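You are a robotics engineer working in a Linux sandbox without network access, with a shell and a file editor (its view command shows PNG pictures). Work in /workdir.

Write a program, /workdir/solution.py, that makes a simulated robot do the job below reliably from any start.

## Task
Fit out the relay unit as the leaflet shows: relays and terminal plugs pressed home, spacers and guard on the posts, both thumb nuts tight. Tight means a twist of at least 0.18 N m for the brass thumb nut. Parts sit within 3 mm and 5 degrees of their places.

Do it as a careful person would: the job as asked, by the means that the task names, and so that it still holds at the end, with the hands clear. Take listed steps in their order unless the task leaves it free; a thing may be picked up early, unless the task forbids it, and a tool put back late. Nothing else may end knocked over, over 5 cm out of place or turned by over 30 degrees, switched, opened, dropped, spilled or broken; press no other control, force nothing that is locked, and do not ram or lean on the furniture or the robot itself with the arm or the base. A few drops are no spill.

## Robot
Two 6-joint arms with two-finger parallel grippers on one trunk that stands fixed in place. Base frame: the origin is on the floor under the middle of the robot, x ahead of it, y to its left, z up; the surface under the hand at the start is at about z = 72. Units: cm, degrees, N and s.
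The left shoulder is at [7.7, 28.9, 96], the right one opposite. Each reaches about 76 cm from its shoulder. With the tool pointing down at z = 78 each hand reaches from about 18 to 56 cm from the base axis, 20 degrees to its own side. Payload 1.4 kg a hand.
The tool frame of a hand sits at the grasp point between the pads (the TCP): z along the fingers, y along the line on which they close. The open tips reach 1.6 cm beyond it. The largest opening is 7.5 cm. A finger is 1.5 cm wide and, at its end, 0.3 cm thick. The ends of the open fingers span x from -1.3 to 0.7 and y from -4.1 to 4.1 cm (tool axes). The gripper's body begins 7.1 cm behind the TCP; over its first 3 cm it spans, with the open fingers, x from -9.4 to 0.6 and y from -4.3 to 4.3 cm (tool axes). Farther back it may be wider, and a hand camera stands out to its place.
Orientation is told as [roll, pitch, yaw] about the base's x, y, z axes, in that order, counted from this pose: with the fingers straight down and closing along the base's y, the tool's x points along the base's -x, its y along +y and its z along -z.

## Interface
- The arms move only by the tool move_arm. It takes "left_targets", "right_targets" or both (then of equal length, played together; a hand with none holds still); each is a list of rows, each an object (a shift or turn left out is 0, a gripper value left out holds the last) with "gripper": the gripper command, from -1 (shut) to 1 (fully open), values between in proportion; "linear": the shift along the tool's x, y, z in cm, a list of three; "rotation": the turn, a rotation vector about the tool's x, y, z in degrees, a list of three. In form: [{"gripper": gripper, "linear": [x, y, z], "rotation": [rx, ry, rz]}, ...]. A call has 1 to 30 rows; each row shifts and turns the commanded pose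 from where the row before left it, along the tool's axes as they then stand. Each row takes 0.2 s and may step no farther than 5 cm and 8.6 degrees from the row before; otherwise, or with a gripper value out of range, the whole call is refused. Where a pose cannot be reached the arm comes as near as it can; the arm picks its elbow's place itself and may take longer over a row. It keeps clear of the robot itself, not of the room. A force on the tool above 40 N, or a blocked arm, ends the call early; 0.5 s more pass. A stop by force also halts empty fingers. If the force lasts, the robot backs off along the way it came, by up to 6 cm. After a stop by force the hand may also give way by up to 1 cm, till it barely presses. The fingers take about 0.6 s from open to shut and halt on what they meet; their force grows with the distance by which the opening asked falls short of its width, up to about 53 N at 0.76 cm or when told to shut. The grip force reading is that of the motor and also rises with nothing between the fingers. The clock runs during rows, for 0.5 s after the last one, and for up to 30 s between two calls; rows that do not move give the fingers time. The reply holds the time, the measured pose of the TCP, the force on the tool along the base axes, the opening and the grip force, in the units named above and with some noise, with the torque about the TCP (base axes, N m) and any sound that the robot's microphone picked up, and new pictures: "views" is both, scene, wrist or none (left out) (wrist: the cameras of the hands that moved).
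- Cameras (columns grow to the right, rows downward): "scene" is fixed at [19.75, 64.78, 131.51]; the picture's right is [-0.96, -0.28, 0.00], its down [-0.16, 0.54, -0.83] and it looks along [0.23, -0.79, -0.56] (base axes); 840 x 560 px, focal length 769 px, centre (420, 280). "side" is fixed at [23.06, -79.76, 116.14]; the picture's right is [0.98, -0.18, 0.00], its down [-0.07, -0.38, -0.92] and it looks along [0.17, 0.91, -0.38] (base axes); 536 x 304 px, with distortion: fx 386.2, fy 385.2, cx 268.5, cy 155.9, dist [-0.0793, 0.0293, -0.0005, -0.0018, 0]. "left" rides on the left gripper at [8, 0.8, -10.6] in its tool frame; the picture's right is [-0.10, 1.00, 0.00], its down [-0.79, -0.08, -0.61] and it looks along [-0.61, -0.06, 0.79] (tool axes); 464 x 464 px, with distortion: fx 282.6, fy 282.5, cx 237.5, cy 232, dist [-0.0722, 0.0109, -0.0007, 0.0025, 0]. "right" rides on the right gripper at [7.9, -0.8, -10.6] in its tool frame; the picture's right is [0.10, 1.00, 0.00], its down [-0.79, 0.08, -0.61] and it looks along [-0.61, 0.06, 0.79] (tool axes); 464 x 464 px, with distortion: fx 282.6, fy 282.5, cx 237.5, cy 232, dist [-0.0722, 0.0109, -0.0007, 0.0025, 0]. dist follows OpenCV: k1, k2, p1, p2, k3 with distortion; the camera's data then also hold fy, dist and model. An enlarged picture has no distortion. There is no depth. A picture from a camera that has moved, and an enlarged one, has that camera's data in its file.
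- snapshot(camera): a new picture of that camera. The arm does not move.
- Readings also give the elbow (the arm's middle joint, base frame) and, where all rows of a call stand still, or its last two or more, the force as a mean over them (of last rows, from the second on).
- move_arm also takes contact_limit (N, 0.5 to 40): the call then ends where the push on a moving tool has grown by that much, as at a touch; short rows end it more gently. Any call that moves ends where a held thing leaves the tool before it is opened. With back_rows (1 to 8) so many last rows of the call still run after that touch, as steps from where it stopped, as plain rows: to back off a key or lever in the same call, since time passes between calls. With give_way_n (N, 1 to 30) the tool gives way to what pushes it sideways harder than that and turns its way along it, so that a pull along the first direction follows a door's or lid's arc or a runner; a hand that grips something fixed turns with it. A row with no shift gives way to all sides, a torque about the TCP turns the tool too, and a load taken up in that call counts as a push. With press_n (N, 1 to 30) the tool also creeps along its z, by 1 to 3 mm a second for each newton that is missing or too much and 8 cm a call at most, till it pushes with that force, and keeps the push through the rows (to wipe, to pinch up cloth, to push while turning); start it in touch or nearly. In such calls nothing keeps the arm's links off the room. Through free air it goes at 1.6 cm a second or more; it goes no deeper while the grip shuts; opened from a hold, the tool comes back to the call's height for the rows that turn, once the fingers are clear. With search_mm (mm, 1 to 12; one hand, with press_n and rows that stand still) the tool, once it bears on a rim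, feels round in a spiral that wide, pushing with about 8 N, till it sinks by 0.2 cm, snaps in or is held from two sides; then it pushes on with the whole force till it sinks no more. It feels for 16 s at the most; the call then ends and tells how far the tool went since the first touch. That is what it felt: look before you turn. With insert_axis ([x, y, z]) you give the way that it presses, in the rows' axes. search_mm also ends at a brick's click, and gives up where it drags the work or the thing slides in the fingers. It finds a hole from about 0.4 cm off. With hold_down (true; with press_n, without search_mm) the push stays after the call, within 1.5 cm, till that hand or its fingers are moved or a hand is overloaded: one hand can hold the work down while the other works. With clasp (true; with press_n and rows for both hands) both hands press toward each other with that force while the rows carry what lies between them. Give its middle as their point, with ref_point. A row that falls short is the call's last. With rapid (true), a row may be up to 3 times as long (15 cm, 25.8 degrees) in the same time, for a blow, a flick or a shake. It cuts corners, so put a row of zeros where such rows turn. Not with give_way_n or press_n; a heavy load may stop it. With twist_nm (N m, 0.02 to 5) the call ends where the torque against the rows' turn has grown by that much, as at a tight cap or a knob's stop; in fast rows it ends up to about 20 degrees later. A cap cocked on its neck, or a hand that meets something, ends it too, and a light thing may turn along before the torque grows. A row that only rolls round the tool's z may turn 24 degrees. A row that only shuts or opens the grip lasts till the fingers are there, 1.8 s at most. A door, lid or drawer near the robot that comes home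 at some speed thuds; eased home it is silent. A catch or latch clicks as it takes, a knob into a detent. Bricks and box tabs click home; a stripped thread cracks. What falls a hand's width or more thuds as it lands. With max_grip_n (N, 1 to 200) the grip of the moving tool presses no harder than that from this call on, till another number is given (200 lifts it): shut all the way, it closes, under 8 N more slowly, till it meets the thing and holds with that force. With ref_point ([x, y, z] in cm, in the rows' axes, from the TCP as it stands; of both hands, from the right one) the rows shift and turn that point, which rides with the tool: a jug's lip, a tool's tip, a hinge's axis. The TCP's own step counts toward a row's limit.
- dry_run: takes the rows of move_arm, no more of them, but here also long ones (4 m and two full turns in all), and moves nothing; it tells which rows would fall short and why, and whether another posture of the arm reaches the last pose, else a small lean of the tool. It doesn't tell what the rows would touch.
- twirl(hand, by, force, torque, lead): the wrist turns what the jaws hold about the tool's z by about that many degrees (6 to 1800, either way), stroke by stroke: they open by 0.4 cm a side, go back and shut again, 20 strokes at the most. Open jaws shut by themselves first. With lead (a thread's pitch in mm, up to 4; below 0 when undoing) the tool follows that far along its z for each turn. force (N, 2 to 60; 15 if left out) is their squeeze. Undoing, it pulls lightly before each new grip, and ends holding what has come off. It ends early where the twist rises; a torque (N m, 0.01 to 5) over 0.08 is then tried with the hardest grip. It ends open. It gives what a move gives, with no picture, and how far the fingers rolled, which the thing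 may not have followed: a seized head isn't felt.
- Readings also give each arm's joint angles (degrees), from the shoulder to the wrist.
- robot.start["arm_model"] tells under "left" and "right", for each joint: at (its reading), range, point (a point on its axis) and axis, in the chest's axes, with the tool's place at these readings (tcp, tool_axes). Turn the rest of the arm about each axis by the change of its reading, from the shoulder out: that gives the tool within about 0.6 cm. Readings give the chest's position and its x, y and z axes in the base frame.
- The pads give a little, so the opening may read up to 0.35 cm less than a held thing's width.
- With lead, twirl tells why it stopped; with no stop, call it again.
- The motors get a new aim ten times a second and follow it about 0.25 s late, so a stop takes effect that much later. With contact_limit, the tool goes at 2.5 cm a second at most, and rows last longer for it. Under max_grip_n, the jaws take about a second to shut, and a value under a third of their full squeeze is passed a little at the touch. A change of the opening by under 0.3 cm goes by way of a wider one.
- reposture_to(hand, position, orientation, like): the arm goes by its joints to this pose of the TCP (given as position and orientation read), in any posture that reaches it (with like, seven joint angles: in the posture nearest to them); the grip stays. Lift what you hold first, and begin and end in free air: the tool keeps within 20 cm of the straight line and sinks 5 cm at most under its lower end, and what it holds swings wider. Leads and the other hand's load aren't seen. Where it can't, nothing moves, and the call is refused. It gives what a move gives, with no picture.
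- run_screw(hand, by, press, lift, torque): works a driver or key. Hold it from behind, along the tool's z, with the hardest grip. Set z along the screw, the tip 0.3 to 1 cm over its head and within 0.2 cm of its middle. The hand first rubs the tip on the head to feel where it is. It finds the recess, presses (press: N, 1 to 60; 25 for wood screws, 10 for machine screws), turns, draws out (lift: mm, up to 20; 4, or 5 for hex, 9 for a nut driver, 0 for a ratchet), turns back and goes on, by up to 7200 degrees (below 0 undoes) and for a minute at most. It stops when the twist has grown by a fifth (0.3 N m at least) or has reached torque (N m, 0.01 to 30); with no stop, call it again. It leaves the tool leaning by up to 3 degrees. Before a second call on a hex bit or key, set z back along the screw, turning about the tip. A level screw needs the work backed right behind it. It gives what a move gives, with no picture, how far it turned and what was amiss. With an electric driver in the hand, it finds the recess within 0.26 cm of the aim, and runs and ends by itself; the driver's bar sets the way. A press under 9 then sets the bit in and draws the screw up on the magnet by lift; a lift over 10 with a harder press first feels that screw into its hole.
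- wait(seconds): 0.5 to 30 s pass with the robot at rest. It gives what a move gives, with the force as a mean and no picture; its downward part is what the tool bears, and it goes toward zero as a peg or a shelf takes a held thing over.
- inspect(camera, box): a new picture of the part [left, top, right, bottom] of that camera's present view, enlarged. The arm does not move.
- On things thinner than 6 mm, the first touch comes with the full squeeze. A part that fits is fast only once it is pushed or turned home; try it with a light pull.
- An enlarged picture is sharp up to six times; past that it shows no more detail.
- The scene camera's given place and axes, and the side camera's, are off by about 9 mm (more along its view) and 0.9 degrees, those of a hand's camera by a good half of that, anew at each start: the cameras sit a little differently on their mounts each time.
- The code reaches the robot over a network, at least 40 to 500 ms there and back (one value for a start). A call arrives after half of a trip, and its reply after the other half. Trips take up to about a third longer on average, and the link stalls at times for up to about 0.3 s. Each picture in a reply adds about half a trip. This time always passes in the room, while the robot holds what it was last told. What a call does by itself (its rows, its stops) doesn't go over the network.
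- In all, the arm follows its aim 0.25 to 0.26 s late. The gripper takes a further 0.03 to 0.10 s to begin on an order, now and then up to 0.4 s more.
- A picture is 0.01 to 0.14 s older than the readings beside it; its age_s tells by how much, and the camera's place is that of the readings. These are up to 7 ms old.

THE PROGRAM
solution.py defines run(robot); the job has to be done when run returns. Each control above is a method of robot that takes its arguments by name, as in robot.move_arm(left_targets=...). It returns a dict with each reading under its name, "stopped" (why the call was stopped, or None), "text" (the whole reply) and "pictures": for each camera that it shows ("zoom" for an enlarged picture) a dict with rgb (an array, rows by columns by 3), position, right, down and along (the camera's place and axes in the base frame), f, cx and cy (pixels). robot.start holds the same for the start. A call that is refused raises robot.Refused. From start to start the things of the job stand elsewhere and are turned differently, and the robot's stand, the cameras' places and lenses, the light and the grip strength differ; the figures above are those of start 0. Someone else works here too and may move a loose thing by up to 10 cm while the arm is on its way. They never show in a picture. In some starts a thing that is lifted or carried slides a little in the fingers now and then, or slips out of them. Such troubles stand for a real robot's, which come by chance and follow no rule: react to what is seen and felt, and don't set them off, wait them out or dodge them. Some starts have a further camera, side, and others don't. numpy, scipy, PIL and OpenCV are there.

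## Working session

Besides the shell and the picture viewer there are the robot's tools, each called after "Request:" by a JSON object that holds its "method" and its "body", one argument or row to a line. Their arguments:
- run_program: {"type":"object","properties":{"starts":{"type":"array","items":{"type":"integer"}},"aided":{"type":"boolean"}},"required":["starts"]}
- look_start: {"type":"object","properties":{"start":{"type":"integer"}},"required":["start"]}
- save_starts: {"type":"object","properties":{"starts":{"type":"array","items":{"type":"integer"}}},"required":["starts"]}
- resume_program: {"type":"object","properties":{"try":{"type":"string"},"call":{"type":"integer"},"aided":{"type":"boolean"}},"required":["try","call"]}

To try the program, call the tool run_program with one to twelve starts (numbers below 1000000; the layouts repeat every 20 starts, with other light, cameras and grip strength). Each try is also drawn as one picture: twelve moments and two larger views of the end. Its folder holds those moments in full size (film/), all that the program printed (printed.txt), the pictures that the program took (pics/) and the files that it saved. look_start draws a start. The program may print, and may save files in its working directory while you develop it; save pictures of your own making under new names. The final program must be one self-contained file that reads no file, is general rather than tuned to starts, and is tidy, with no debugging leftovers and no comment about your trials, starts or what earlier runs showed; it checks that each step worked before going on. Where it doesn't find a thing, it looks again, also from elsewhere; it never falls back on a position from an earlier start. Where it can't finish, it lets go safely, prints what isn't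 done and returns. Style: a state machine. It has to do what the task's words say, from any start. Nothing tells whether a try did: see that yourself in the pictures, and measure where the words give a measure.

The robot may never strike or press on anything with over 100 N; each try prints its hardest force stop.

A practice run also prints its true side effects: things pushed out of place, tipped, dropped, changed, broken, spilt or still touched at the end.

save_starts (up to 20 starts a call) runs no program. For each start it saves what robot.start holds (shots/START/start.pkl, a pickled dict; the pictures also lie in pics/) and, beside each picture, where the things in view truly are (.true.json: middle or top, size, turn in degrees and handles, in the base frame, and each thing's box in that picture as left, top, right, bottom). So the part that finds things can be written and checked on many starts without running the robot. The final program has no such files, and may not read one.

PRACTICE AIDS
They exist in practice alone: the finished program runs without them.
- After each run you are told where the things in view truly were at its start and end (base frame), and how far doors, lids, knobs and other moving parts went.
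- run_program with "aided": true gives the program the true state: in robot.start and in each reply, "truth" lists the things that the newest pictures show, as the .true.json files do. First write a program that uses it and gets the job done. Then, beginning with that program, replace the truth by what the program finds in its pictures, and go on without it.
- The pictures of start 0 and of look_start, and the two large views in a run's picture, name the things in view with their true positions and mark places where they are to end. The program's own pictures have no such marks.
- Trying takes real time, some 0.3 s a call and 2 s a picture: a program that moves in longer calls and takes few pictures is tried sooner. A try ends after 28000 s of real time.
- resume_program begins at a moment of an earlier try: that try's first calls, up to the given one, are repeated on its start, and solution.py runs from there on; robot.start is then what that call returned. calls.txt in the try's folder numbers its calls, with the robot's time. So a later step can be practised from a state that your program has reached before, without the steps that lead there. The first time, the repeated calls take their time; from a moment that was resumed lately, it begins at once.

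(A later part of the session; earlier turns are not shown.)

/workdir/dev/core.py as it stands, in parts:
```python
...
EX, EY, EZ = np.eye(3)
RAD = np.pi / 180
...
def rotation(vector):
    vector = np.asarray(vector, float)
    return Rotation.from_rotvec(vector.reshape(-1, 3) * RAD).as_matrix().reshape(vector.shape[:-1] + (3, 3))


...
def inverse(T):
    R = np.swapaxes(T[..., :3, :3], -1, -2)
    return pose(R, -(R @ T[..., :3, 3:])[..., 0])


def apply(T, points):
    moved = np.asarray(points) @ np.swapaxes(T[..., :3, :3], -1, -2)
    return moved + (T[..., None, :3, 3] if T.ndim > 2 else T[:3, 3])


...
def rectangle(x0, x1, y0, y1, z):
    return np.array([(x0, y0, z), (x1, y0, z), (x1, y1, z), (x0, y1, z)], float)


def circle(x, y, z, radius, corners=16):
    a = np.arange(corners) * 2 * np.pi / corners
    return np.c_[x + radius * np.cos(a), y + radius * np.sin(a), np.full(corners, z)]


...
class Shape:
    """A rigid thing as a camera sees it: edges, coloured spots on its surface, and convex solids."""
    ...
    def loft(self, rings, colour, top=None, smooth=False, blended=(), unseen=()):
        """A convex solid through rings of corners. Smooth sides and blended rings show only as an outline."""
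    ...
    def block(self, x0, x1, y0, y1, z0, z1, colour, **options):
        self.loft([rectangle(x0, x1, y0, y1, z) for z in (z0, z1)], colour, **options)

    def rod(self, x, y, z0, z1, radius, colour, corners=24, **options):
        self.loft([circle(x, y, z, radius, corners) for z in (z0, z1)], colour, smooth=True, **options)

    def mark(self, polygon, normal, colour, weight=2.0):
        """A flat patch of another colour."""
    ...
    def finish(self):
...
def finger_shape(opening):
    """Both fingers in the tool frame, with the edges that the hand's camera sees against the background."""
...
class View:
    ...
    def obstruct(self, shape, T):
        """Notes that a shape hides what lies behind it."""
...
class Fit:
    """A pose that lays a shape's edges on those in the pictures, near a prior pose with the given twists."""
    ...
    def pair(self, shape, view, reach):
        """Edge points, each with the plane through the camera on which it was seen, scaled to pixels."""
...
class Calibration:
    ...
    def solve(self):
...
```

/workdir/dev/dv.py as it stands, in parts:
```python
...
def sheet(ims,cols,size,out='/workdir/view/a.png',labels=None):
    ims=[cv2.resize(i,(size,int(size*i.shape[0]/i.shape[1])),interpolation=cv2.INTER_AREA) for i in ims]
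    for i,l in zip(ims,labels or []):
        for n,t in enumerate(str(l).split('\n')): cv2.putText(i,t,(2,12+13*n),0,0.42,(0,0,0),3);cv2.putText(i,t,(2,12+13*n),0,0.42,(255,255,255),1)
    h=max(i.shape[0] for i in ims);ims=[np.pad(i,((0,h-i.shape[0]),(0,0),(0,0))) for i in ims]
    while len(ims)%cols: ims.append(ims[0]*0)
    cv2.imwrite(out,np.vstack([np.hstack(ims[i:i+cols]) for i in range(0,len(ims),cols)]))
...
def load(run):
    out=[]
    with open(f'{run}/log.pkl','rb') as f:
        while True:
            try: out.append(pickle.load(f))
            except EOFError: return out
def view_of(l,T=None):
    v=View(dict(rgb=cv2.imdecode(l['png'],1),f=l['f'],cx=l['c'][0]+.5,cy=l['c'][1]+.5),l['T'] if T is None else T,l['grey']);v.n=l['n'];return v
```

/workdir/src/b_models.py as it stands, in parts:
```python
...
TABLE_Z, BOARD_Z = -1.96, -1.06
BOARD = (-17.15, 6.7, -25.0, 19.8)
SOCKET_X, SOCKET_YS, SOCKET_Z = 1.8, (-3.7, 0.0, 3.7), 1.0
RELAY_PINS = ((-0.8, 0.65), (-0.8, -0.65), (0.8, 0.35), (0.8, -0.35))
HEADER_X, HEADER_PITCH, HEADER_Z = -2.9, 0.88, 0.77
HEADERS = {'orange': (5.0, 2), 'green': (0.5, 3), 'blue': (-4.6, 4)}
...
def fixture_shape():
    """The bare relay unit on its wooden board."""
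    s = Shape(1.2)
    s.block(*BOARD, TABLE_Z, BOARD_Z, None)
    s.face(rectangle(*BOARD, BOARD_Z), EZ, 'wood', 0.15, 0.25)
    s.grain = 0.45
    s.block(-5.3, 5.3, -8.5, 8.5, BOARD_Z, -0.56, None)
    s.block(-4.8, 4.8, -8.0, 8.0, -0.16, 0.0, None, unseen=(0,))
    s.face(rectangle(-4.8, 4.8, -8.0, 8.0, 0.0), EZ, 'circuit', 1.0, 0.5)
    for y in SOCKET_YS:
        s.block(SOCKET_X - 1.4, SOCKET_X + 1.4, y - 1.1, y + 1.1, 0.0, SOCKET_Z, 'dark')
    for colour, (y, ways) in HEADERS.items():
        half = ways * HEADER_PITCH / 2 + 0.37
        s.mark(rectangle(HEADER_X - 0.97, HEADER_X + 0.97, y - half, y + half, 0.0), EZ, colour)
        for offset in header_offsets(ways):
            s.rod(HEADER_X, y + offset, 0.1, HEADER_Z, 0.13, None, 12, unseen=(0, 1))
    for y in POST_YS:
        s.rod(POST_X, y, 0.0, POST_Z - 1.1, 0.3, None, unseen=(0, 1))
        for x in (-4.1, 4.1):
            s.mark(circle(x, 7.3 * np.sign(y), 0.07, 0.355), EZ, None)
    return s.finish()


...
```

```bash
cd /workdir; cat src/e_arm.py src/f_space.py src/g_bench.py; cat dev/hook.py dev/exp1.py dev/dv.py dev/build.py
```

```text
# ---------------------------------------------------------------------- arms

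class Setback(Exception):
    """A step did not work out; the job goes on from a fresh look."""


class Arm:
    """One arm with its gripper and camera. Poses are true poses in the work frame."""

    FRICTION = np.array([0.14, 0.32, 0.2, 0.1, 0.18, 0.17])
    OPEN = 7.5

    def __init__(self, robot, side):
        self.robot, self.side, self.sign = robot, side, 1 if side == 'left' else -1
        self.kinematics = Kinematics(robot.start, side)
        self.note(robot.start)
        self.trail = np.zeros(6)
        picture = robot.start['pictures'][side]
        axes = Rotation.from_matrix(np.array([picture['right'], picture['down'], picture['along']]).T)
        mount = inverse(self.kinematics.tool(self.q)) @ pose(axes.as_matrix(), picture['position'])
        self.calibration = Calibration(self.kinematics, mount)
        self.lens = View(picture, np.eye(4), None)
        self.grey = np.median(log_colour(picture['rgb'][400:460, 150:310]), axis=(0, 1))

    def note(self, reply):
        self.reply = reply
        R = Rotation.from_euler('xyz', reply[self.side + '_orientation'], degrees=True).as_matrix()
        self.q = self.kinematics.joints(pose(R @ POINTING_DOWN, reply[self.side + '_position']))
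        self.width = reply[self.side + '_gripper_width']

    @property
    def tool(self):
        return self.calibration.tool(self.q)

    @property
    def mount(self):
        return self.calibration.mount @ twist(self.calibration.x[18:])

    def reach(self, T):
        """Degrees to spare on the joint that is nearest to its limit at these poses."""
        return self.kinematics.room(self.calibration.joints(T) - (0, 0, 12, 0, 0, 0))

    def send(self, rows, **options):
        for first in range(0, len(rows), 30):
            self.note(self.robot.move_arm(**{self.side + '_targets': rows[first:first + 30]}, **options))
            if self.reply['stopped'] or 'out of reach' in self.reply['text']:
                self.trail = np.zeros(6)
                return False
        return True

    def follow(self, path, opening=None, **options):
        """Goes through joint readings, a row each, aiming ahead of every joint by its friction."""
        start, lead, rows = self.q, self.trail, []
        aim = self.kinematics.tool(start + lead)
        for q, step in zip(path, np.diff(np.r_[[start], path], axis=0)):
            lead = lead + np.minimum(1, abs(step) / 0.12) * (np.sign(step) * self.FRICTION - lead)
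            move = untwist(inverse(aim) @ self.kinematics.tool(q + lead))
            aim = aim @ twist(move)
            rows.append({'linear': move[:3].tolist(), 'rotation': move[3:].tolist()})
        if opening is not None:
            rows[0]['gripper'] = self.grip_command(opening)
        arrived = self.send(rows, **options)
        if arrived:
            self.trail = np.clip(path[-1] + lead - self.q, -self.FRICTION, self.FRICTION)
        return arrived

    def joint_way(self, start, end, pace=2.6):
        """Joint readings, a row apart, straight through joint space."""
        poses = self.kinematics.tool(np.linspace(start, end, 21))
        distance, angle = gap(poses[:-1], poses[1:])
        count = int(20 * max(distance.max() / pace, angle.max() / 7)) + 1
        return np.linspace(start, end, count + 1)[1:]

    def straight_way(self, start, end, pace):
        """Joint readings, a row apart, along a straight line of the tool."""
        distance, angle = gap(start, end)
        return self.calibration.joints(between(start, end, int(max(distance / pace, angle / 5)) + 1))

    def move(self, T, pace=1.0, **options):
        return self.follow(self.straight_way(self.tool, T, pace), **options)

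    def settle(self, T, point=(0, 0, 0), tolerance=(0.05, 0.05, 0.15), tries=6):
        """Nudges the tool till a point that rides with it is where T puts it."""
        for _ in range(tries):
            if norm((apply(self.tool, point) - apply(T, point)) / tolerance) < 1 and gap(self.tool, T)[1] < 0.8:
                return True
            self.move(T)
        return False

    def grip_command(self, opening):
        return float(np.clip(2 * opening / self.OPEN - 1, -1, 1))

    def grip(self, opening, **options):
        self.send([{'gripper': self.grip_command(opening)}], **options)

    def look(self, point=None, radius=None):
        """A picture of the camera's whole view, or of the ball with this radius round a point."""
        camera, size = self.calibration.camera(self.q), self.lens.size
        box = [0, 0, *size]
        if point is not None:
            X = apply(inverse(camera), point)
            half = int(np.clip(self.lens.f * radius * norm(X) / max(X[2], 1) ** 2, size.min() / 12, size.min() / 2))
            u = self.lens.project(X) - self.lens.c
            u = self.lens.c + u / (1 + 0.065 * (u @ u) / self.lens.f ** 2)
            u = np.clip(u, half, size - half).astype(int)
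            box = [*(u - half), *(u + half)]
        picture = self.robot.inspect(camera=self.side, box=[int(edge) for edge in box])['pictures']['zoom']
        view = View(picture, camera, self.grey)
        view.obstruct(finger_shape(self.width), self.tool)
        return view

    def find_mount(self, views):
        """Measures the camera's place on the hand from the outline of the open fingers."""
        median = np.minimum(np.median([view.rgb for view in views], axis=0), 175).astype(np.uint8)
        view = View({'rgb': median, 'f': views[0].f, 'cx': views[0].c[0] + 0.5, 'cy': views[0].c[1] + 0.5},
                    self.calibration.mount, self.grey)
        fingers = finger_shape(self.width)
        fingers.solids = []
        twists = spread(np.eye(4), view.T[:3, 3], np.eye(3), [0.6] * 3, [0.4] * 3)
        starts = twist(np.random.default_rng(0).normal(size=(16, 6)) * (0.35, 0.35, 0.35, 0, 0, 0))
        fit = max((Fit(fingers, [view], start, np.eye(4), twists, (12, 7, 4, 3)) for start in starts),
                  key=lambda fit: fit.support)
        if fit.support > 0.5:
            self.calibration.fix_mount(inverse(fit.T) @ view.T)
        return fit.support > 0.5


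# ---------------------------------------------------------------- free space

def hand_balls():
    """Balls that fill the hand, as centres in the tool frame, radii, and the side each moves to as it opens."""
    levels = np.array([1.55, 1.15, 0.7, 0.2, -0.4, -1.1, -2.0, -3.0, -4.1, -5.2, -6.5])
    backs = np.interp(-levels, (-1.6, 3.5, 4.6, 5.2), (-0.55, -5.3, -7.0, -9.5))
    outers = np.interp(-levels, (-1.6, 1.1, 4.5, 5.3), (0.27, 0.76, 2.15, 2.4))
    balls = []
    for z, back, outer in zip(levels, backs, outers):
        spacing = np.interp(-z, (-1.6, 1.0, 5.0), (0.4, 0.6, 1.3))
        for x in np.linspace(back, 0.58, int((0.58 - back) / spacing) + 2):
            for y in np.linspace(0, outer, int(outer / spacing + 1.4)) if z < 0.5 else (outer - 0.05,):
                balls += [(x, side * y, z, np.interp(-z, (-1.0, 2.0, 5.0), (0.03, 0.15, 0.45)), side) for side in (-1, 1)]
    balls += [(x, y, -7.3, 1.0, 0) for x in np.linspace(-9, 0, 6) for y in np.linspace(-4, 4, 6)]
    balls += [(x, y, -12.4, 1.6 if x > 7 else 0.8, 0) for x in (2, 4, 6, 8.2) for y in (-1.2, 1.2)]
    balls += [(x, y, z, 1.0, 0) for x, y, _ in circle(-4.4, 0, 0, 3, 8) for z in (-11, -15)]
    balls = np.array(balls)
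    return balls[:, :3], balls[:, 3], balls[:, 4]


HAND_CENTRES, HAND_RADII, HAND_SIDES = hand_balls()


def hand_points(opening):
    return HAND_CENTRES + np.outer(HAND_SIDES, EY) * opening / 2


def box_corners(x0, x1, y0, y1, z0, z1):
    return np.r_[rectangle(x0, x1, y0, y1, z0), rectangle(x0, x1, y0, y1, z1)]


class Space:
    """Distances to whatever stands on the table, and to the leaflet."""

    CELL = 0.15
    LOW = np.array([-27.0, -39.0, TABLE_Z])
    SIZE = np.array([320, 480, 84])

    def __init__(self, solids, leaflet):
        self.from_work = inverse(leaflet)
        levels = np.zeros(self.SIZE[:2], np.uint8)
        for corners in sorted(solids, key=lambda corners: corners[:, 2].max()):
            cells = (corners - self.LOW) / self.CELL
            outline = cv2.convexHull(np.round(cells[:, 1::-1] * 16).astype(np.int32))
            cv2.fillConvexPoly(levels, outline, round(max(cells[:, 2].max(), 0)), shift=4)
        self.heights = levels * self.CELL + TABLE_Z
        self.squares = np.full(np.roll(self.SIZE, 1), 255, np.uint8)
        done = 0
        for top in np.unique(levels):
            flat = cv2.distanceTransform((levels < top).astype(np.uint8), cv2.DIST_L2, 5)
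            flat = np.minimum(np.maximum(flat - 0.3, 0) ** 2, 255).astype(np.uint8)
            for z in range(done, min(int(top) + 16, self.SIZE[2])):
                cv2.min(self.squares[z], cv2.add(flat, max(z - int(top), 0) ** 2), self.squares[z])
            done = int(top) + 1

    def cells(self, points):
        return np.moveaxis(np.clip((points - self.LOW) / self.CELL + 0.5, 0, self.SIZE - 1).astype(int), -1, 0)

    def ground(self, points):
        x, y, _ = self.cells(points)
        return self.heights[x, y]

    def from_leaflet(self, points):
        x, y, z = np.moveaxis(apply(self.from_work, points), -1, 0)
        run, _, rise = unit(LEAFLET_TOP)
        return np.maximum(np.maximum(run * z - rise * x, abs(y) - LEAFLET_WIDTH / 2), z - LEAFLET_TOP[2]) - 0.4

    def distance(self, points):
        x, y, z = self.cells(points)
        squares = self.squares[z, x, y]
        return np.minimum(np.where(squares == 255, 9, np.sqrt(squares.astype(np.float32)) * self.CELL),
                          self.from_leaflet(points))

    def clearance(self, arm, tools, opening, every=1):
        """The least gap between the hand and anything else, for each tool pose."""
        points = apply(tools, hand_points(opening)[::every])
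        trunk = np.maximum(points[..., 0] + arm.calibration.origin[0] - 18.5, abs(points[..., 1]) - 45)
        _, joints, axes = arm.kinematics.chain(arm.calibration.joints(tools))
        motor = joints[..., 4, :] + 7 * axes[..., 4, :] - arm.calibration.origin
        return np.minimum((np.minimum(self.distance(points), trunk) - HAND_RADII[::every]).min(-1),
                          self.from_leaflet(motor) - 3.5)


# ----------------------------------------------------------------- the bench

class Bench:
    """The arms and what is known of the things on the table."""

    FITTINGS = [box_corners(x - 0.35, x + 0.35, y - 0.35, y + 0.35, 0, POST_Z) for x, y in ((POST_X, y) for y in POST_YS)]

    def __init__(self, robot):
        self.robot = robot
        self.arms = [Arm(robot, 'right'), Arm(robot, 'left')]
        self.fixture = fixture_shape()
        self.leaflet = shift(7, -3, TABLE_Z)
        self.parts = []
        self.active = None

    def space(self, without=None):
        solids = [corners for corners, _ in self.fixture.solids] + self.FITTINGS
        solids += [apply(part.T, part.kind.hull) for part in self.parts if part is not without and part.T is not None]
        return Space(solids, self.leaflet)

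    # -- moving about

    def park(self, arm):
        rest = arm.kinematics.joints(tool_pose((27, 43 * arm.sign, 100), -arm.sign * 5))
        if abs(arm.q - rest).max() > 3:
            self.travel(arm, arm.calibration.tool(rest), arm.OPEN)
        if self.active is arm:
            self.active = None

    def use(self, arm):
        """Only one arm is over the table at a time."""
        if self.active not in (arm, None):
            self.park(self.active)
        self.active = arm

    def travel(self, arm, goal, opening=None, load=None, space=None):
        """Takes the tool to a pose in free air, over everything on the way. A load is given as points in the tool frame."""
        space = space or self.space()
        start, end = arm.q, arm.calibration.joints(goal)
        best = None
        for lift in (0, 3, 6, 10, 15, 22):
            raised = [np.clip(q + np.array([0, lift, 0, lift, 0, 0]), arm.kinematics.low, arm.kinematics.high - 2)
                      for q in (start, end)]
            stops = [start] + raised * (lift > 0) + [end]
            path = np.concatenate([arm.joint_way(a, b, 1.0) for a, b in zip(stops, stops[1:])])
            tools = arm.calibration.tool(path)
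            room = space.clearance(arm, tools, max(arm.width, opening or 0))
            if load is not None:
                room = np.minimum(room, space.distance(apply(tools, load)).min(-1))
            away = np.minimum(*(norm(tools[:, :3, 3] - T[:3, 3]) for T in (arm.tool, goal)))
            margin = (room - np.minimum(0.1 + 0.25 * away, 2.0)).min()
            if best is None or margin > best[0] + 0.05:
                best = margin, stops
            if margin > 0:
                break
        path = np.concatenate([arm.joint_way(a, b) for a, b in zip(best[1], best[1][1:])])
        path = np.r_[path[:-1], np.linspace(np.r_[[start], path][-2], end, 4)[1:]]
        if not arm.follow(path, opening):
            raise Setback('the %s arm was held up on its way' % arm.side)

    def viewpoint(self, arm, point, distance, yaw=None, lean=0.0, space=None):
        """A reachable tool pose that has the point in the clear part of the picture, and how far it is off the wish."""
        space = space or self.space()
        outward = point + arm.calibration.origin - arm.kinematics.base
        bearing = np.arctan2(outward[1], outward[0]) / RAD
        wished = bearing / 2 if yaw is None else yaw
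        yaws, leans, far = (a.ravel() for a in np.meshgrid(bearing + np.arange(-105, 106, 15.0), np.arange(-20, 46, 5.0),
                                                           distance * np.array([1, 0.85, 1.2])))
        tools = pose(rotation(np.outer(yaws, EZ)) @ rotation(np.outer(leans, -EY)) @ POINTING_DOWN)
        sight = apply(arm.mount, np.outer(far, unit((0, -0.27, 1))))
        tools[:, :3, 3] = point - (tools[:, :3, :3] @ sight[..., None])[..., 0]
        cost = abs((yaws - wished + 180) % 360 - 180) / 30 + abs(leans - lean) / 10 + abs(far / distance - 1) * 6
        order = np.argsort(cost)
        order = order[arm.reach(tools[order]) > 4][:150]
        if len(order):
            order = order[space.clearance(arm, tools[order], arm.OPEN, 3) > 1.8]
        return (tools[order[0]], cost[order[0]]) if len(order) else (None, np.inf)

    # -- finding the unit

    def sight_unit(self, arm, view, start=None):
        """Fits the unit in a picture and improves the arm's calibration with it."""
        twists = arm.calibration.doubt(arm.q)
        if start is None:
            fit = refit(self.fixture, [view], np.eye(4), twists)
        else:
            fit = Fit(self.fixture, [view], start, np.eye(4), twists, (12, 8, 5, 3, 2.5))
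        if fit.support < 0.45 or fit.match < 0.4 or fit.seen < 60:
            return None
        view.T = inverse(fit.T) @ view.T
        arm.calibration.add(arm.q, view.T, fit.information)
        return fit

    def search_unit(self, arm, view):
        """Finds the unit in a picture without knowing where it stands."""
        grid = pose(p=[(x, y, 0) for x in np.arange(-15, 16, 1.5) for y in np.arange(-18, 19, 1.5)])
        starts = grid[np.argsort(-colour_match(self.fixture, [view], grid, 500)[0])[:4]]
        twists = [spread(T, view.T[:3, 3], np.eye(3), (1.5, 1.5, 1.0), (2.5, 2.5, 3)) for T in starts]
        poses, merits = anneal(self.fixture, [view], starts, twists, 9, 90, 600)
        return self.sight_unit(arm, view, poses[merits.argmax()])

    def calibrate(self, arm):
        """Looks at the unit from above and from close by. Returns the pictures from above."""
        self.use(arm)
        for x, y, z, yaw in ((39, 10, 95, -15), (34, 0, 98, -20), (42, 20, 92, -45), (34, 20, 98, 0)):
            arm.follow(arm.joint_way(arm.q, arm.kinematics.joints(tool_pose((x, y * arm.sign, z), yaw * arm.sign))), arm.OPEN)
            view = arm.look()
            if self.search_unit(arm, view):
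                break
        else:
            return None
        views = [view]
        for x, y, distance, yaw, lean in ((-11, 6, 32, -20, -5), (-9, 17, 32, 0, -5), (3, 15, 30, -10, 5), (0, 0, 22, -60, 10),
                                          (0, 0, 19, 0, 30), (0, 0, 22, 30, 20)):
            tool, _ = self.viewpoint(arm, np.array([x, y * arm.sign, 0.0]), distance, yaw * arm.sign, lean)
            if tool is not None:
                self.travel(arm, tool)
                views.append(arm.look())
                self.sight_unit(arm, views[-1])
        return views if arm.find_mount(views) else None
import pickle,time,zlib
np.set_printoptions(precision=2,suppress=True,linewidth=220,formatter={'float':lambda x:f'{x:.2f}'})
LOG=open('log.pkl','ab');TXT=open('out.txt','a')
def say(*a): print(*a,file=TXT,flush=True)
def keep(**k): pickle.dump(k,LOG);LOG.flush()
_look=Arm.look;NPIC=[0]
def look(self,point=None,radius=None):
    v=_look(self,point,radius);v.n=NPIC[0];NPIC[0]+=1
    keep(kind='pic',n=v.n,side=self.side,png=cv2.imencode('.png',v.rgb)[1],f=v.f,c=v.c,T=v.T,grey=v.grey,q=self.q,tool=self.tool,width=self.width,trail=self.trail,point=point,truth=self.reply.get('truth'))
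    return v
Arm.look=look
_sight=Bench.sight_unit
def sight(self,arm,view,start=None):
    T0=view.T;t=time.process_time();f=_sight(self,arm,view,start)
    if f is None: say('pic',view.n,'UNIT NOT SEEN')
    else:
        say('pic',view.n,arm.side,'unit',untwist(f.T),'sup %.2f match %.2f seen %d surprise %.1f'%(f.support,f.match,f.seen,f.surprise),'cpu %.2f'%(time.process_time()-t))
        keep(kind='unit',n=view.n,side=arm.side,q=arm.q,camera=view.T,information=f.information,trail=arm.trail)
    return f
Bench.sight_unit=sight
_mount=Arm.find_mount
def mount_(self,views):
    m=self.calibration.mount;ok=_mount(self,views);say('mount',ok,untwist(inverse(m)@self.calibration.mount),'x',self.calibration.x[:18]);keep(kind='mount',side=self.side,nominal=m,mount=self.calibration.mount);return ok
Arm.find_mount=mount_
def run(robot):
    keep(kind='start',start={k:v for k,v in robot.start.items() if k!='pictures'})
    b=Bench(robot)
    for arm in b.arms[::-1]: b.park(arm)
    truth={}
    for arm in b.arms:
        views=b.calibrate(arm)
        if not views: say('CALIBRATION FAILED');continue
        U=[t for t in robot.start['truth'] if t['name']=='relay unit'][0]['centre']
        things=[t for t in robot.start['truth'] if 'unit' not in t['name'] and (t['centre'][1]-U[1])*arm.sign>-2]
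        for y,lean in((-11,-5),(3,10)):
            tool,_=b.viewpoint(arm,np.array([y,14.*arm.sign,0]),30,None,lean);b.travel(arm,tool);b.sight_unit(arm,arm.look())
            for t in things:
                c=np.array(t['centre'])-[U[0],U[1],73.96]
                if (c[0]<-4)==(y<0): arm.look(c,max(t['size'])/2+1.5)
from core import *
import pickle,time,json,glob
np.set_printoptions(precision=2,suppress=True,linewidth=220,formatter={'float':lambda x:f'{x:.2f}'})
def draw(shape,view,T,im=None,col=(0,0,255),k=1):
    if im is None: im=cv2.resize(view.rgb[:,:,::-1],None,fx=k,fy=k,interpolation=cv2.INTER_CUBIC)
    f=Fit.__new__(Fit);f.T=T;p=f.pair(shape,view,2)
    if p:
        for u in (view.pixels(apply(T,p[0]))+0.5)*k: cv2.rectangle(im,(int(u[0]),int(u[1])),(int(u[0])+1,int(u[1])+1),col,-1)
    return im
def sheet(ims,cols,size,out='/workdir/view/a.png',labels=None):
    ims=[cv2.resize(i,(size,int(size*i.shape[0]/i.shape[1])),interpolation=cv2.INTER_AREA) for i in ims]
    for i,l in zip(ims,labels or []):
        for n,t in enumerate(str(l).split('\n')): cv2.putText(i,t,(2,12+13*n),0,0.42,(0,0,0),3);cv2.putText(i,t,(2,12+13*n),0,0.42,(255,255,255),1)
    h=max(i.shape[0] for i in ims);ims=[np.pad(i,((0,h-i.shape[0]),(0,0),(0,0))) for i in ims]
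    while len(ims)%cols: ims.append(ims[0]*0)
    cv2.imwrite(out,np.vstack([np.hstack(ims[i:i+cols]) for i in range(0,len(ims),cols)]))
def camera_pose(p): return pose(Rotation.from_matrix(np.array([p['right'],p['down'],p['along']]).T).as_matrix(),p['position'])
def read_pose(r,side): return pose(Rotation.from_euler('xyz',r[side+'_orientation'],degrees=True).as_matrix()@POINTING_DOWN,r[side+'_position'])
def load(run):
    out=[]
    with open(f'{run}/log.pkl','rb') as f:
        while True:
            try: out.append(pickle.load(f))
            except EOFError: return out
def view_of(l,T=None):
    v=View(dict(rgb=cv2.imdecode(l['png'],1),f=l['f'],cx=l['c'][0]+.5,cy=l['c'][1]+.5),l['T'] if T is None else T,l['grey']);v.n=l['n'];return v
import glob,sys,os
os.chdir('/workdir')
src=''.join(open(f).read() for f in sorted(glob.glob('src/*.py')))
open('dev/core.py','w').write(src)
if len(sys.argv)>1:
    open('solution.py','w').write(src+''.join('\n\n'+open(f).read() for f in sys.argv[1:] if f!='final'))
```

View /workdir/start0/pics/000_scene.png

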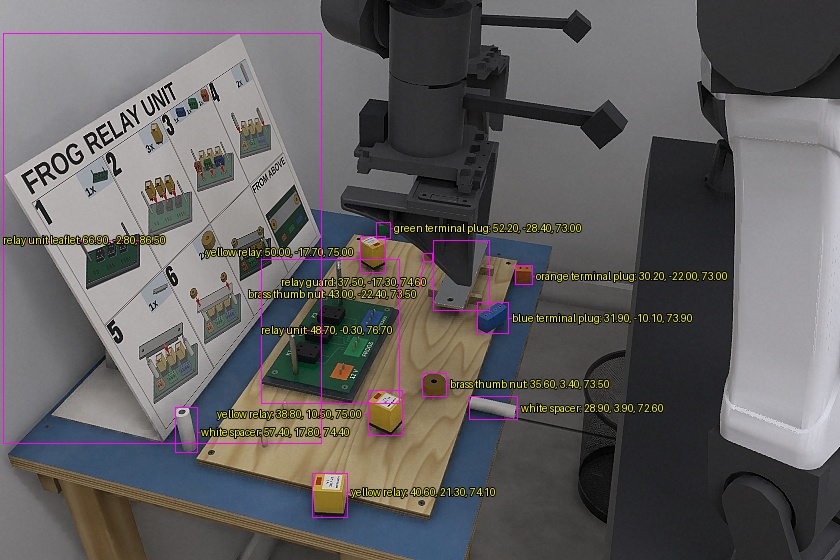

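```bash
cd /workdir; cat dev/t10.py dev/t9.py dev/mu.py; ls runs | head -50; cat shots/0/pics/000_scene.true.json | python3 -c "
import json,sys
d=json.load(sys.stdin)
print(type(d))
for t in (d if isinstance(d,list) else d.get('things',d)): print(t)
"
```

```text
from dv import *
F=fixture_shape()
def normal_eq(v):
    f=Fit(F,[v],np.eye(4),np.eye(4),np.eye(6)*5,(3,2.5));P,N,O,S,Sh=f.pair(F,v,2.5)
    miss=(apply(f.T,P)*N).sum(1)-O;own=N@f.T[:3,:3];J=np.c_[own,np.cross(P,own)*RAD];w=S*Sh/(1+(miss/0.8)**2)**2
    X=apply(inverse(v.T)@f.T,P);ac=(N@v.T[:3,:3]*X[:,2:])[:,:2]/v.f;x=X[:,:2]/X[:,2:]
    K=np.c_[(ac*x).sum(1)*v.f/100,ac,(ac*x).sum(1)*(x*x).sum(1)*v.f/100]
    return J,K,miss,w,P,own
for run in sorted(glob.glob('../runs/010_*'))[:7]:
    L=load(run)
    for side in('right','left'):
        A=np.zeros((4,4));b=np.zeros(4);rr=[]
        for u in [l for l in L if l['kind']=='unit' and l['side']==side]:
            v=view_of([l for l in L if l['kind']=='pic' and l['n']==u['n']][0]);v.obstruct(finger_shape(7.5),[l for l in L if l['kind']=='pic' and l['n']==u['n']][0]['tool']);v.T=u['camera']
            J,K,r,w,_,_=normal_eq(v);JW=J.T*w;Hi=np.linalg.inv(JW@J);B=JW@K;A+=(K.T*w)@K-B.T@Hi@B;b+=(K.T*w)@r-B.T@Hi@(JW@r);rr.append(np.sqrt((w*r*r).sum()/w.sum()))
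        if rr: print(run[-3:],side,v.f,v.c,'f% cx cy k1%',-np.linalg.solve(A,b),'f only',-b[0]/A[0,0],'rms',np.mean(rr).round(2))
L=load('../runs/010_start101');P=[l for l in L if l['kind']=='pic'];ims=[]
for side in('right','left'):
    m=[l for l in L if l['kind']=='mount' and l['side']==side][0];vs=[view_of(l,m['mount']) for l in P if l['side']==side and l['point'] is None][:7]
    v=vs[0];v.rgb=np.median([x.rgb for x in vs],0).astype(np.uint8);s=finger_shape(7.5);s.solids=[];ims.append(draw(s,v,np.eye(4),k=2)[200:800])
sheet(ims,2,800)
from dv import *
D=[]
for run in sorted(glob.glob('../runs/010_*')+glob.glob('../runs/009_*')):
    L=load(run);st=L[0]['start'];U=[t for t in st['truth'] if t['name']=='relay unit']
    for side in('left','right'):
        m=[l for l in L if l['kind']=='mount' and l['side']==side]
        if not m or not U: continue
        c=Calibration(Kinematics(st,side),m[0]['mount']);c.sigma[18:]=(0.02,0.02,0.02,0.1,0.1,0.1);c.origin=np.r_[U[0]['centre'][:2],73.96]
        S=[l for l in L if l['kind']=='unit' and l['side']==side]
        for l in S: c.add(l['q'],l['camera'],l['information'])
        q,cams,W=map(np.array,zip(*c.sightings));miss=untwist(c.camera(q)@inverse(cams));J=c.slopes(q)
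        y=miss+J@c.x
        Tt=c.tool(q);lash=np.array([l['trail'] for l in S])/Arm.FRICTION
        # misses about the tool
        A=np.array([np.linalg.inv(spread(np.eye(4),T[:3,3],np.eye(3),[1]*3,[1]*3)) for T in Tt])
        D.append(dict(J=A@J,y=(A@y[...,None])[...,0],lash=lash,N=A@np.linalg.inv(np.array([l['information'] for l in S]))@A.transpose(0,2,1),side=side,q=q))
print(len(D),'picture noise',np.sqrt(np.median([np.diag(n) for d in D for n in d['N']],0)))
for name in('plain','lash'):
    n=24+6*(name=='lash');mu=np.zeros(n);sg=np.r_[Calibration.SIGMA[:18],.1,.1,.1,.3,.3,.3,[.2]*6][:n];R=np.array([.06]*3+[.16]*3)
    for it in range(150):
        X=[];V=[];E=[];Hs=0;gs=0
        for d in D:
            J=d['J'] if n==24 else np.concatenate([d['J'],d['J'][:,:,:6]*d['lash'][:,None]],2)
            Jw=(J/R[:,None]).reshape(-1,n);y=(d['y']/R).ravel();C=np.linalg.inv(Jw.T@Jw+np.diag(sg**-2));x=C@Jw.T@(y-Jw@mu)
            K=np.linalg.inv(np.eye(len(y))+Jw*sg**2@Jw.T);Hs=Hs+Jw.T@K@Jw;gs=gs+Jw.T@K@y
            X.append(x);V.append(np.diag(C));E+=list((d['y']-J@(x+mu))**2+np.einsum('nij,jk,nik->ni',J,C,J))
        mu=np.linalg.solve(Hs+np.diag(np.r_[[1]*6,[4]*6,[1]*(n-12)]),gs);sg=np.sqrt(np.mean(np.array(X)**2+V,0));R=np.sqrt(np.mean(E,0))
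    np.set_printoptions(formatter={'float':lambda x:f'{x:.3f}'});print(name,'\nmean',mu,'\nsd',sg,'\nres',R)
from ef import *
UP=dict(px=4.8,py=8,pt=0.16,sx=1.8,sy=3.7,shx=1.35,shy=1.05,sh=1.0,h1x=1.0,h1y=0.65,h2x=2.6,h2y=0.35,hr=0.14,ax=-2.89,ahx=0.96,oy=5.01,ohy=1.26,gy=0.53,ghy=1.68,by=-4.59,bhy=2.14,
 cx=4.1,cy=7.3,cr=0.35,cz=0.03,tx=1.8,ty=6.8,tr=0.26,th=6.55,plx=5.3,ply=8.5,plz=-0.5,plb=-1.1,pinr=0.11,pinh=0.7,pitch=0.88,pinx=-2.89)
def make_unit(p):
    g=type('g',(),p);S=Shape();up=(0,0,1)
    S.loft([rect(-g.px,g.px,-g.py,g.py,z) for z in(-g.pt,0)],'pcb',skip_rings=(0,))
    S.loft([rect(-g.plx,g.plx,-g.ply,g.ply,z) for z in(g.plb,g.plz)],'plate')
    for y in(-g.sy,0,g.sy):
        S.loft([rect(g.sx-g.shx,g.sx+g.shx,y-g.shy,y+g.shy,z) for z in(0,g.sh)],'socket')
        for a,b in((g.h1x,g.h1y),(g.h1x,-g.h1y),(g.h2x,g.h2y),(g.h2x,-g.h2y)): S.decal(circ(a,y+b,g.sh,g.hr,8),up,'hole')
    for y,h,n in((g.oy,g.ohy,2),(g.gy,g.ghy,3),(g.by,g.bhy,4)):
        S.decal(rect(g.ax-g.ahx,g.ax+g.ahx,y-h,y+h,0),up,'pad')
        for k in range(n): S.loft([circ(g.pinx,y+(k-(n-1)/2)*g.pitch,z,g.pinr,12) for z in(0.1,g.pinh)],'pin',True,skip_rings=(0,1))
    for a in(-1,1):
        for b in(-1,1): S.decal(circ(a*g.cx,b*g.cy,g.cz,g.cr,16),up,'screw')
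        S.loft([circ(g.tx,a*g.ty,z,g.tr,24) for z in(0,g.th)],'post',True,skip_rings=(0,1))
    return S
def finger_mask(v):
    d=(cv2.blur(v.rgb.max(2),(5,5))<75).astype(np.uint8);d=cv2.morphologyEx(d,cv2.MORPH_OPEN,np.ones((7,7),np.uint8))
    n,lab=cv2.connectedComponents(d);m=np.isin(lab,[k for k in np.unique(np.r_[lab[-1],lab[-40]]) if k])
    return cv2.dilate(m.astype(np.uint8),np.ones((9,9),np.uint8))>0
002_start0
003_start0
004_start19
005_start10
005_start7
006_start19
006_start7
007_start19
008_start19
009_start6
010_start100
010_start101
010_start103
010_start104
010_start105
010_start107
010_start108
010_start109
010_start110
010_start111
010_start112
010_start114
<class 'dict'>
{'name': 'white spacer', 'centre': [57.4, 17.8, 74.4], 'size': [1.4, 1.4, 4.9], 'yaw': -32.0, 'tilt': 0, 'foot_top_z': [72.0, 76.9], 'box': [175, 407, 197, 452]}
{'name': 'white spacer', 'centre': [28.9, 3.9, 72.6], 'size': [1.4, 1.4, 4.9], 'yaw': 88.0, 'tilt': 90, 'foot_top_z': [71.7, 73.6], 'box': [469, 396, 517, 419]}
{'name': 'relay guard', 'centre': [37.5, -17.3, 74.6], 'size': [16.0, 3.8, 1.1], 'yaw': -89.0, 'tilt': 0, 'foot_top_z': [74.1, 75.2], 'box': [433, 240, 489, 310]}
{'name': 'yellow relay', 'centre': [38.8, 10.5, 75.0], 'size': [2.1, 2.7, 4.2], 'yaw': 74.0, 'tilt': 0, 'foot_top_z': [72.9, 77.1], 'box': [368, 390, 402, 435]}
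{'name': 'yellow relay', 'centre': [40.6, 21.3, 74.1], 'size': [2.1, 2.7, 4.2], 'yaw': 103.0, 'tilt': 0, 'foot_top_z': [72.0, 76.2], 'box': [312, 473, 347, 517]}
{'name': 'yellow relay', 'centre': [50.0, -17.7, 75.0], 'size': [2.1, 2.7, 4.2], 'yaw': -121.0, 'tilt': 0, 'foot_top_z': [72.9, 77.1], 'box': [360, 236, 385, 272]}
{'name': 'orange terminal plug', 'centre': [30.2, -22.0, 73.0], 'size': [2.1, 1.5, 2.0], 'yaw': 13.0, 'tilt': 0, 'foot_top_z': [72.0, 74.0], 'box': [515, 265, 532, 284]}
{'name': 'green terminal plug', 'centre': [52.2, -28.4, 73.0], 'size': [2.9, 1.5, 2.0], 'yaw': -61.0, 'tilt': 0, 'foot_top_z': [72.0, 74.0], 'box': [376, 222, 390, 238]}
{'name': 'blue terminal plug', 'centre': [31.9, -10.1, 73.9], 'size': [3.8, 1.5, 2.0], 'yaw': 63.0, 'tilt': 0, 'foot_top_z': [72.9, 74.9], 'box': [477, 302, 508, 333]}
{'name': 'brass thumb nut', 'centre': [35.6, 3.4, 73.5], 'size': [2.6, 2.6, 1.3], 'yaw': -18.0, 'tilt': 0, 'foot_top_z': [72.9, 74.2], 'box': [422, 373, 446, 396]}
{'name': 'brass thumb nut', 'centre': [43.0, -22.4, 73.5], 'size': [2.6, 2.6, 1.3], 'yaw': 68.0, 'tilt': 0, 'foot_top_z': [72.9, 74.2], 'box': [423, 253, 432, 261]}
{'name': 'relay unit', 'centre': [48.7, -0.3, 76.7], 'size': [17.0, 10.6, 7.7], 'yaw': -90.0, 'tilt': 0, 'foot_top_z': [72.9, 80.6], 'box': [261, 259, 399, 403]}
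{'name': 'relay unit leaflet', 'centre': [66.9, -2.8, 86.5], 'size': [42.0, 13.6, 29.0], 'yaw': -90.0, 'tilt': 0, 'foot_top_z': [72.0, 101.0], 'box': [3, 33, 321, 443]}
```

```bash
cd /workdir/dev; cat > ba.py <<'E'
from dv import *
P0=dict(bx0=-17.15,bx1=6.7,by0=-25.,by1=19.8,bz=-1.06,tz=-1.96,plx=5.3,ply=8.5,plz=-.56,px=4.8,py=8.,pt=.16,sx=1.8,sy=3.7,shx=1.4,shy=1.1,sh=1.0,
 hx=-2.9,hw=.97,hm=.37,oy=5.,gy=.5,by=-4.6,pitch=.88,pr=.13,ph=.77,tx=1.8,ty=6.8,tr=.3,cx=4.1,cy=7.3,cz=.07,cr=.355,hz=0.,yaw=0.)
def make(p):
    g=type('g',(),p);s=Shape(1.2)
    R=rotation(EZ*g.yaw)
    s.loft([rectangle(g.bx0,g.bx1,g.by0,g.by1,z)@R.T for z in(g.tz,g.bz)],None);s.grain=.45
    s.block(-g.plx,g.plx,-g.ply,g.ply,g.bz,g.plz,None);s.block(-g.px,g.px,-g.py,g.py,-g.pt,0,None,unseen=(0,))
    for y in(-g.sy,0,g.sy): s.block(g.sx-g.shx,g.sx+g.shx,y-g.shy,y+g.shy,0,g.sh,None)
    for y,w in((g.oy,2),(g.gy,3),(g.by,4)):
        h=w*g.pitch/2+g.hm;s.mark(rectangle(g.hx-g.hw,g.hx+g.hw,y-h,y+h,g.hz),EZ,None)
        for o in (np.arange(w)-(w-1)/2)*g.pitch: s.rod(g.hx,y+o,.1,g.ph,g.pr,None,12,unseen=(0,1))
    for y in(-1,1):
        s.rod(g.tx,y*g.ty,0,5.5,g.tr,None,unseen=(0,1))
        for x in(-1,1): s.mark(circle(x*g.cx,y*g.cy,g.cz,g.cr),EZ,None)
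    return s.finish()
V=[]
for run in sorted(glob.glob('../runs/010_*')):
    L=load(run)
    for u in [l for l in L if l['kind']=='unit']:
        l=[l for l in L if l['kind']=='pic' and l['n']==u['n']][0];v=view_of(l);v.obstruct(finger_shape(7.5),l['tool']);v.T=u['camera'];V.append(v)
print(len(V));p=dict(P0);K=list(p)
sd=np.array([0.003 if k in('px','py','ty','sy','tx') else .2 for k in K]+[1,1,1,1])
import sys
if len(sys.argv)>1: sd[-4:]=1e-4
for it in range(3):
    F=make(p);D=[]
    for k in K:
        G=make({**p,k:p[k]+1e-5});D.append((G.edge-F.edge)/1e-5)
    D=np.stack(D,-1);key={tuple(e):i for i,e in enumerate(F.edge)};A=np.diag(sd**-2.);b=np.r_[[p[k]-P0[k] for k in K],0,0,0,0]/sd**2;rr=[]
    for v in V:
        f=Fit(F,[v],np.eye(4),np.eye(4),np.eye(6)*5,(3,2.5));v.T=inverse(f.T)@v.T;f.T=np.eye(4);P,N,O,S,Sh=f.pair(F,v,2.5);v.tone=None
        miss=(P*N).sum(1)-O;J=np.c_[N,np.cross(P,N)*RAD];w=S*Sh/(1+(miss/0.8)**2)**2
        X=apply(inverse(v.T),P);ac=(N@v.T[:3,:3]*X[:,2:])[:,:2]/v.f;x=X[:,:2]/X[:,2:]
        Kk=np.c_[np.einsum('ni,nik->nk',N,D[[key[tuple(e)] for e in P]]),(ac*x).sum(1)*v.f/100,ac,(ac*x).sum(1)*(x*x).sum(1)*v.f/100]
        JW=J.T*w;Hi=np.linalg.inv(JW@J);B=JW@Kk;A+=(Kk.T*w)@Kk-B.T@Hi@B;b+=(Kk.T*w)@miss-B.T@Hi@(JW@miss);rr.append(np.sqrt((w*miss**2).sum()/w.sum()))
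    d=-np.linalg.solve(A,b)
    for k,x in zip(K,d): p[k]+=x
    print('rms',np.mean(rr).round(3),'intr',d[-4:],' '.join(f'{k}={p[k]:.3f}' for k in K))
E
python3 ba.py; python3 ba.py fix
```

```text
205
rms 0.299 intr [-0.78 0.17 -0.93 -0.20] bx0=-17.173 bx1=6.657 by0=-24.898 by1=19.865 bz=-1.049 tz=-1.543 plx=5.275 ply=8.480 plz=-0.581 px=4.802 py=7.992 pt=0.152 sx=1.803 sy=3.698 shx=1.391 shy=1.099 sh=0.974 hx=-2.889 hw=0.970 hm=0.383 oy=4.991 gy=0.497 by=-4.595 pitch=0.873 pr=0.133 ph=1.036 tx=1.807 ty=6.796 tr=0.289 cx=4.088 cy=7.289 cz=0.057 cr=0.354 hz=0.002 yaw=-0.006
rms 0.28 intr [-0.81 0.13 -0.94 -0.27] bx0=-17.190 bx1=6.625 by0=-24.847 by1=19.881 bz=-1.024 tz=-1.239 plx=5.267 ply=8.476 plz=-0.590 px=4.805 py=7.989 pt=0.152 sx=1.803 sy=3.697 shx=1.388 shy=1.099 sh=0.966 hx=-2.886 hw=0.970 hm=0.387 oy=4.989 gy=0.496 by=-4.594 pitch=0.871 pr=0.131 ph=1.171 tx=1.808 ty=6.796 tr=0.284 cx=4.084 cy=7.287 cz=0.053 cr=0.354 hz=-0.000 yaw=-0.008
rms 0.275 intr [-0.79 0.13 -0.88 -0.29] bx0=-17.192 bx1=6.599 by0=-24.813 by1=19.878 bz=-0.996 tz=-1.108 plx=5.266 ply=8.476 plz=-0.595 px=4.808 py=7.988 pt=0.152 sx=1.803 sy=3.697 shx=1.387 shy=1.099 sh=0.963 hx=-2.884 hw=0.970 hm=0.389 oy=4.988 gy=0.496 by=-4.593 pitch=0.870 pr=0.131 ph=1.243 tx=1.808 ty=6.796 tr=0.282 cx=4.083 cy=7.286 cz=0.050 cr=0.354 hz=-0.003 yaw=-0.007
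205
rms 0.299 intr [-0.00 0.00 0.00 -0.00] bx0=-17.157 bx1=6.653 by0=-24.890 by1=19.844 bz=-1.053 tz=-1.570 plx=5.271 ply=8.477 plz=-0.583 px=4.801 py=7.991 pt=0.152 sx=1.801 sy=3.697 shx=1.389 shy=1.098 sh=0.976 hx=-2.888 hw=0.970 hm=0.383 oy=4.991 gy=0.497 by=-4.597 pitch=0.873 pr=0.133 ph=1.040 tx=1.808 ty=6.798 tr=0.289 cx=4.086 cy=7.289 cz=0.058 cr=0.354 hz=0.004 yaw=-0.004
rms 0.28 intr [-0.00 0.00 0.00 -0.00] bx0=-17.167 bx1=6.620 by0=-24.832 by1=19.860 bz=-1.031 tz=-1.275 plx=5.261 ply=8.472 plz=-0.593 px=4.803 py=7.988 pt=0.152 sx=1.801 sy=3.696 shx=1.386 shy=1.098 sh=0.969 hx=-2.885 hw=0.970 hm=0.387 oy=4.989 gy=0.496 by=-4.596 pitch=0.871 pr=0.131 ph=1.175 tx=1.811 ty=6.798 tr=0.285 cx=4.081 cy=7.287 cz=0.054 cr=0.354 hz=0.003 yaw=-0.005
rms 0.276 intr [-0.00 0.00 0.00 -0.00] bx0=-17.168 bx1=6.594 by0=-24.795 by1=19.858 bz=-1.006 tz=-1.140 plx=5.257 ply=8.470 plz=-0.600 px=4.804 py=7.987 pt=0.152 sx=1.800 sy=3.696 shx=1.384 shy=1.097 sh=0.966 hx=-2.884 hw=0.970 hm=0.388 oy=4.989 gy=0.495 by=-4.596 pitch=0.871 pr=0.131 ph=1.250 tx=1.811 ty=6.799 tr=0.283 cx=4.079 cy=7.286 cz=0.052 cr=0.354 hz=0.001 yaw=-0.004
```

```bash
cd /workdir; python3 - <<'E'
import re
s=open('src/b_models.py').read()
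s=s.replace("BOARD = (-17.15, 6.7, -25.0, 19.8)","BOARD = (-17.17, 6.63, -24.86, 19.86)")
s=s.replace("s.block(*BOARD, TABLE_Z, BOARD_Z, None)","s.block(*BOARD, TABLE_Z, BOARD_Z, None, unseen=(0,))")
s=s.replace("s.block(-5.3, 5.3, -8.5, 8.5, BOARD_Z, -0.56, None)","s.block(-5.28, 5.28, -8.48, 8.48, BOARD_Z, -0.58, None)")
s=s.replace("HEADER_X, HEADER_PITCH, HEADER_Z = -2.9, 0.88, 0.77","HEADER_X, HEADER_PITCH, HEADER_Z = -2.89, 0.875, 0.77")
s=s.replace("HEADER_PITCH / 2 + 0.37","HEADER_PITCH / 2 + 0.38")
s=s.replace("for x in (-4.1, 4.1):\n            s.mark(circle(x, 7.3 * np.sign(y), 0.07, 0.355)","for x in (-4.09, 4.09):\n            s.mark(circle(x, 7.29 * np.sign(y), 0.06, 0.355)")
open('src/b_models.py','w').write(s)
E
python3 dev/build.py; cd dev; cat > t11.py <<'E'
from dv import *
ims=[]
for run in('101','104','110'):
  L=load('../runs/010_start'+run);P=[l for l in L if l['kind']=='pic']
  for side in('right','left'):
    m=[l for l in L if l['kind']=='mount' and l['side']==side][0];vs=[view_of(l,m['mount']) for l in P if l['side']==side and l['point'] is None][:7]
    a=np.array([x.rgb.max(2) for x in vs]);g=np.mean(np.minimum(a,110),0)*2.3
    ims.append(cv2.cvtColor(g.astype(np.uint8),cv2.COLOR_GRAY2BGR)[150:])
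sheet(ims,3,520)
E
python3 t11.py
```

```text
(no output)
```

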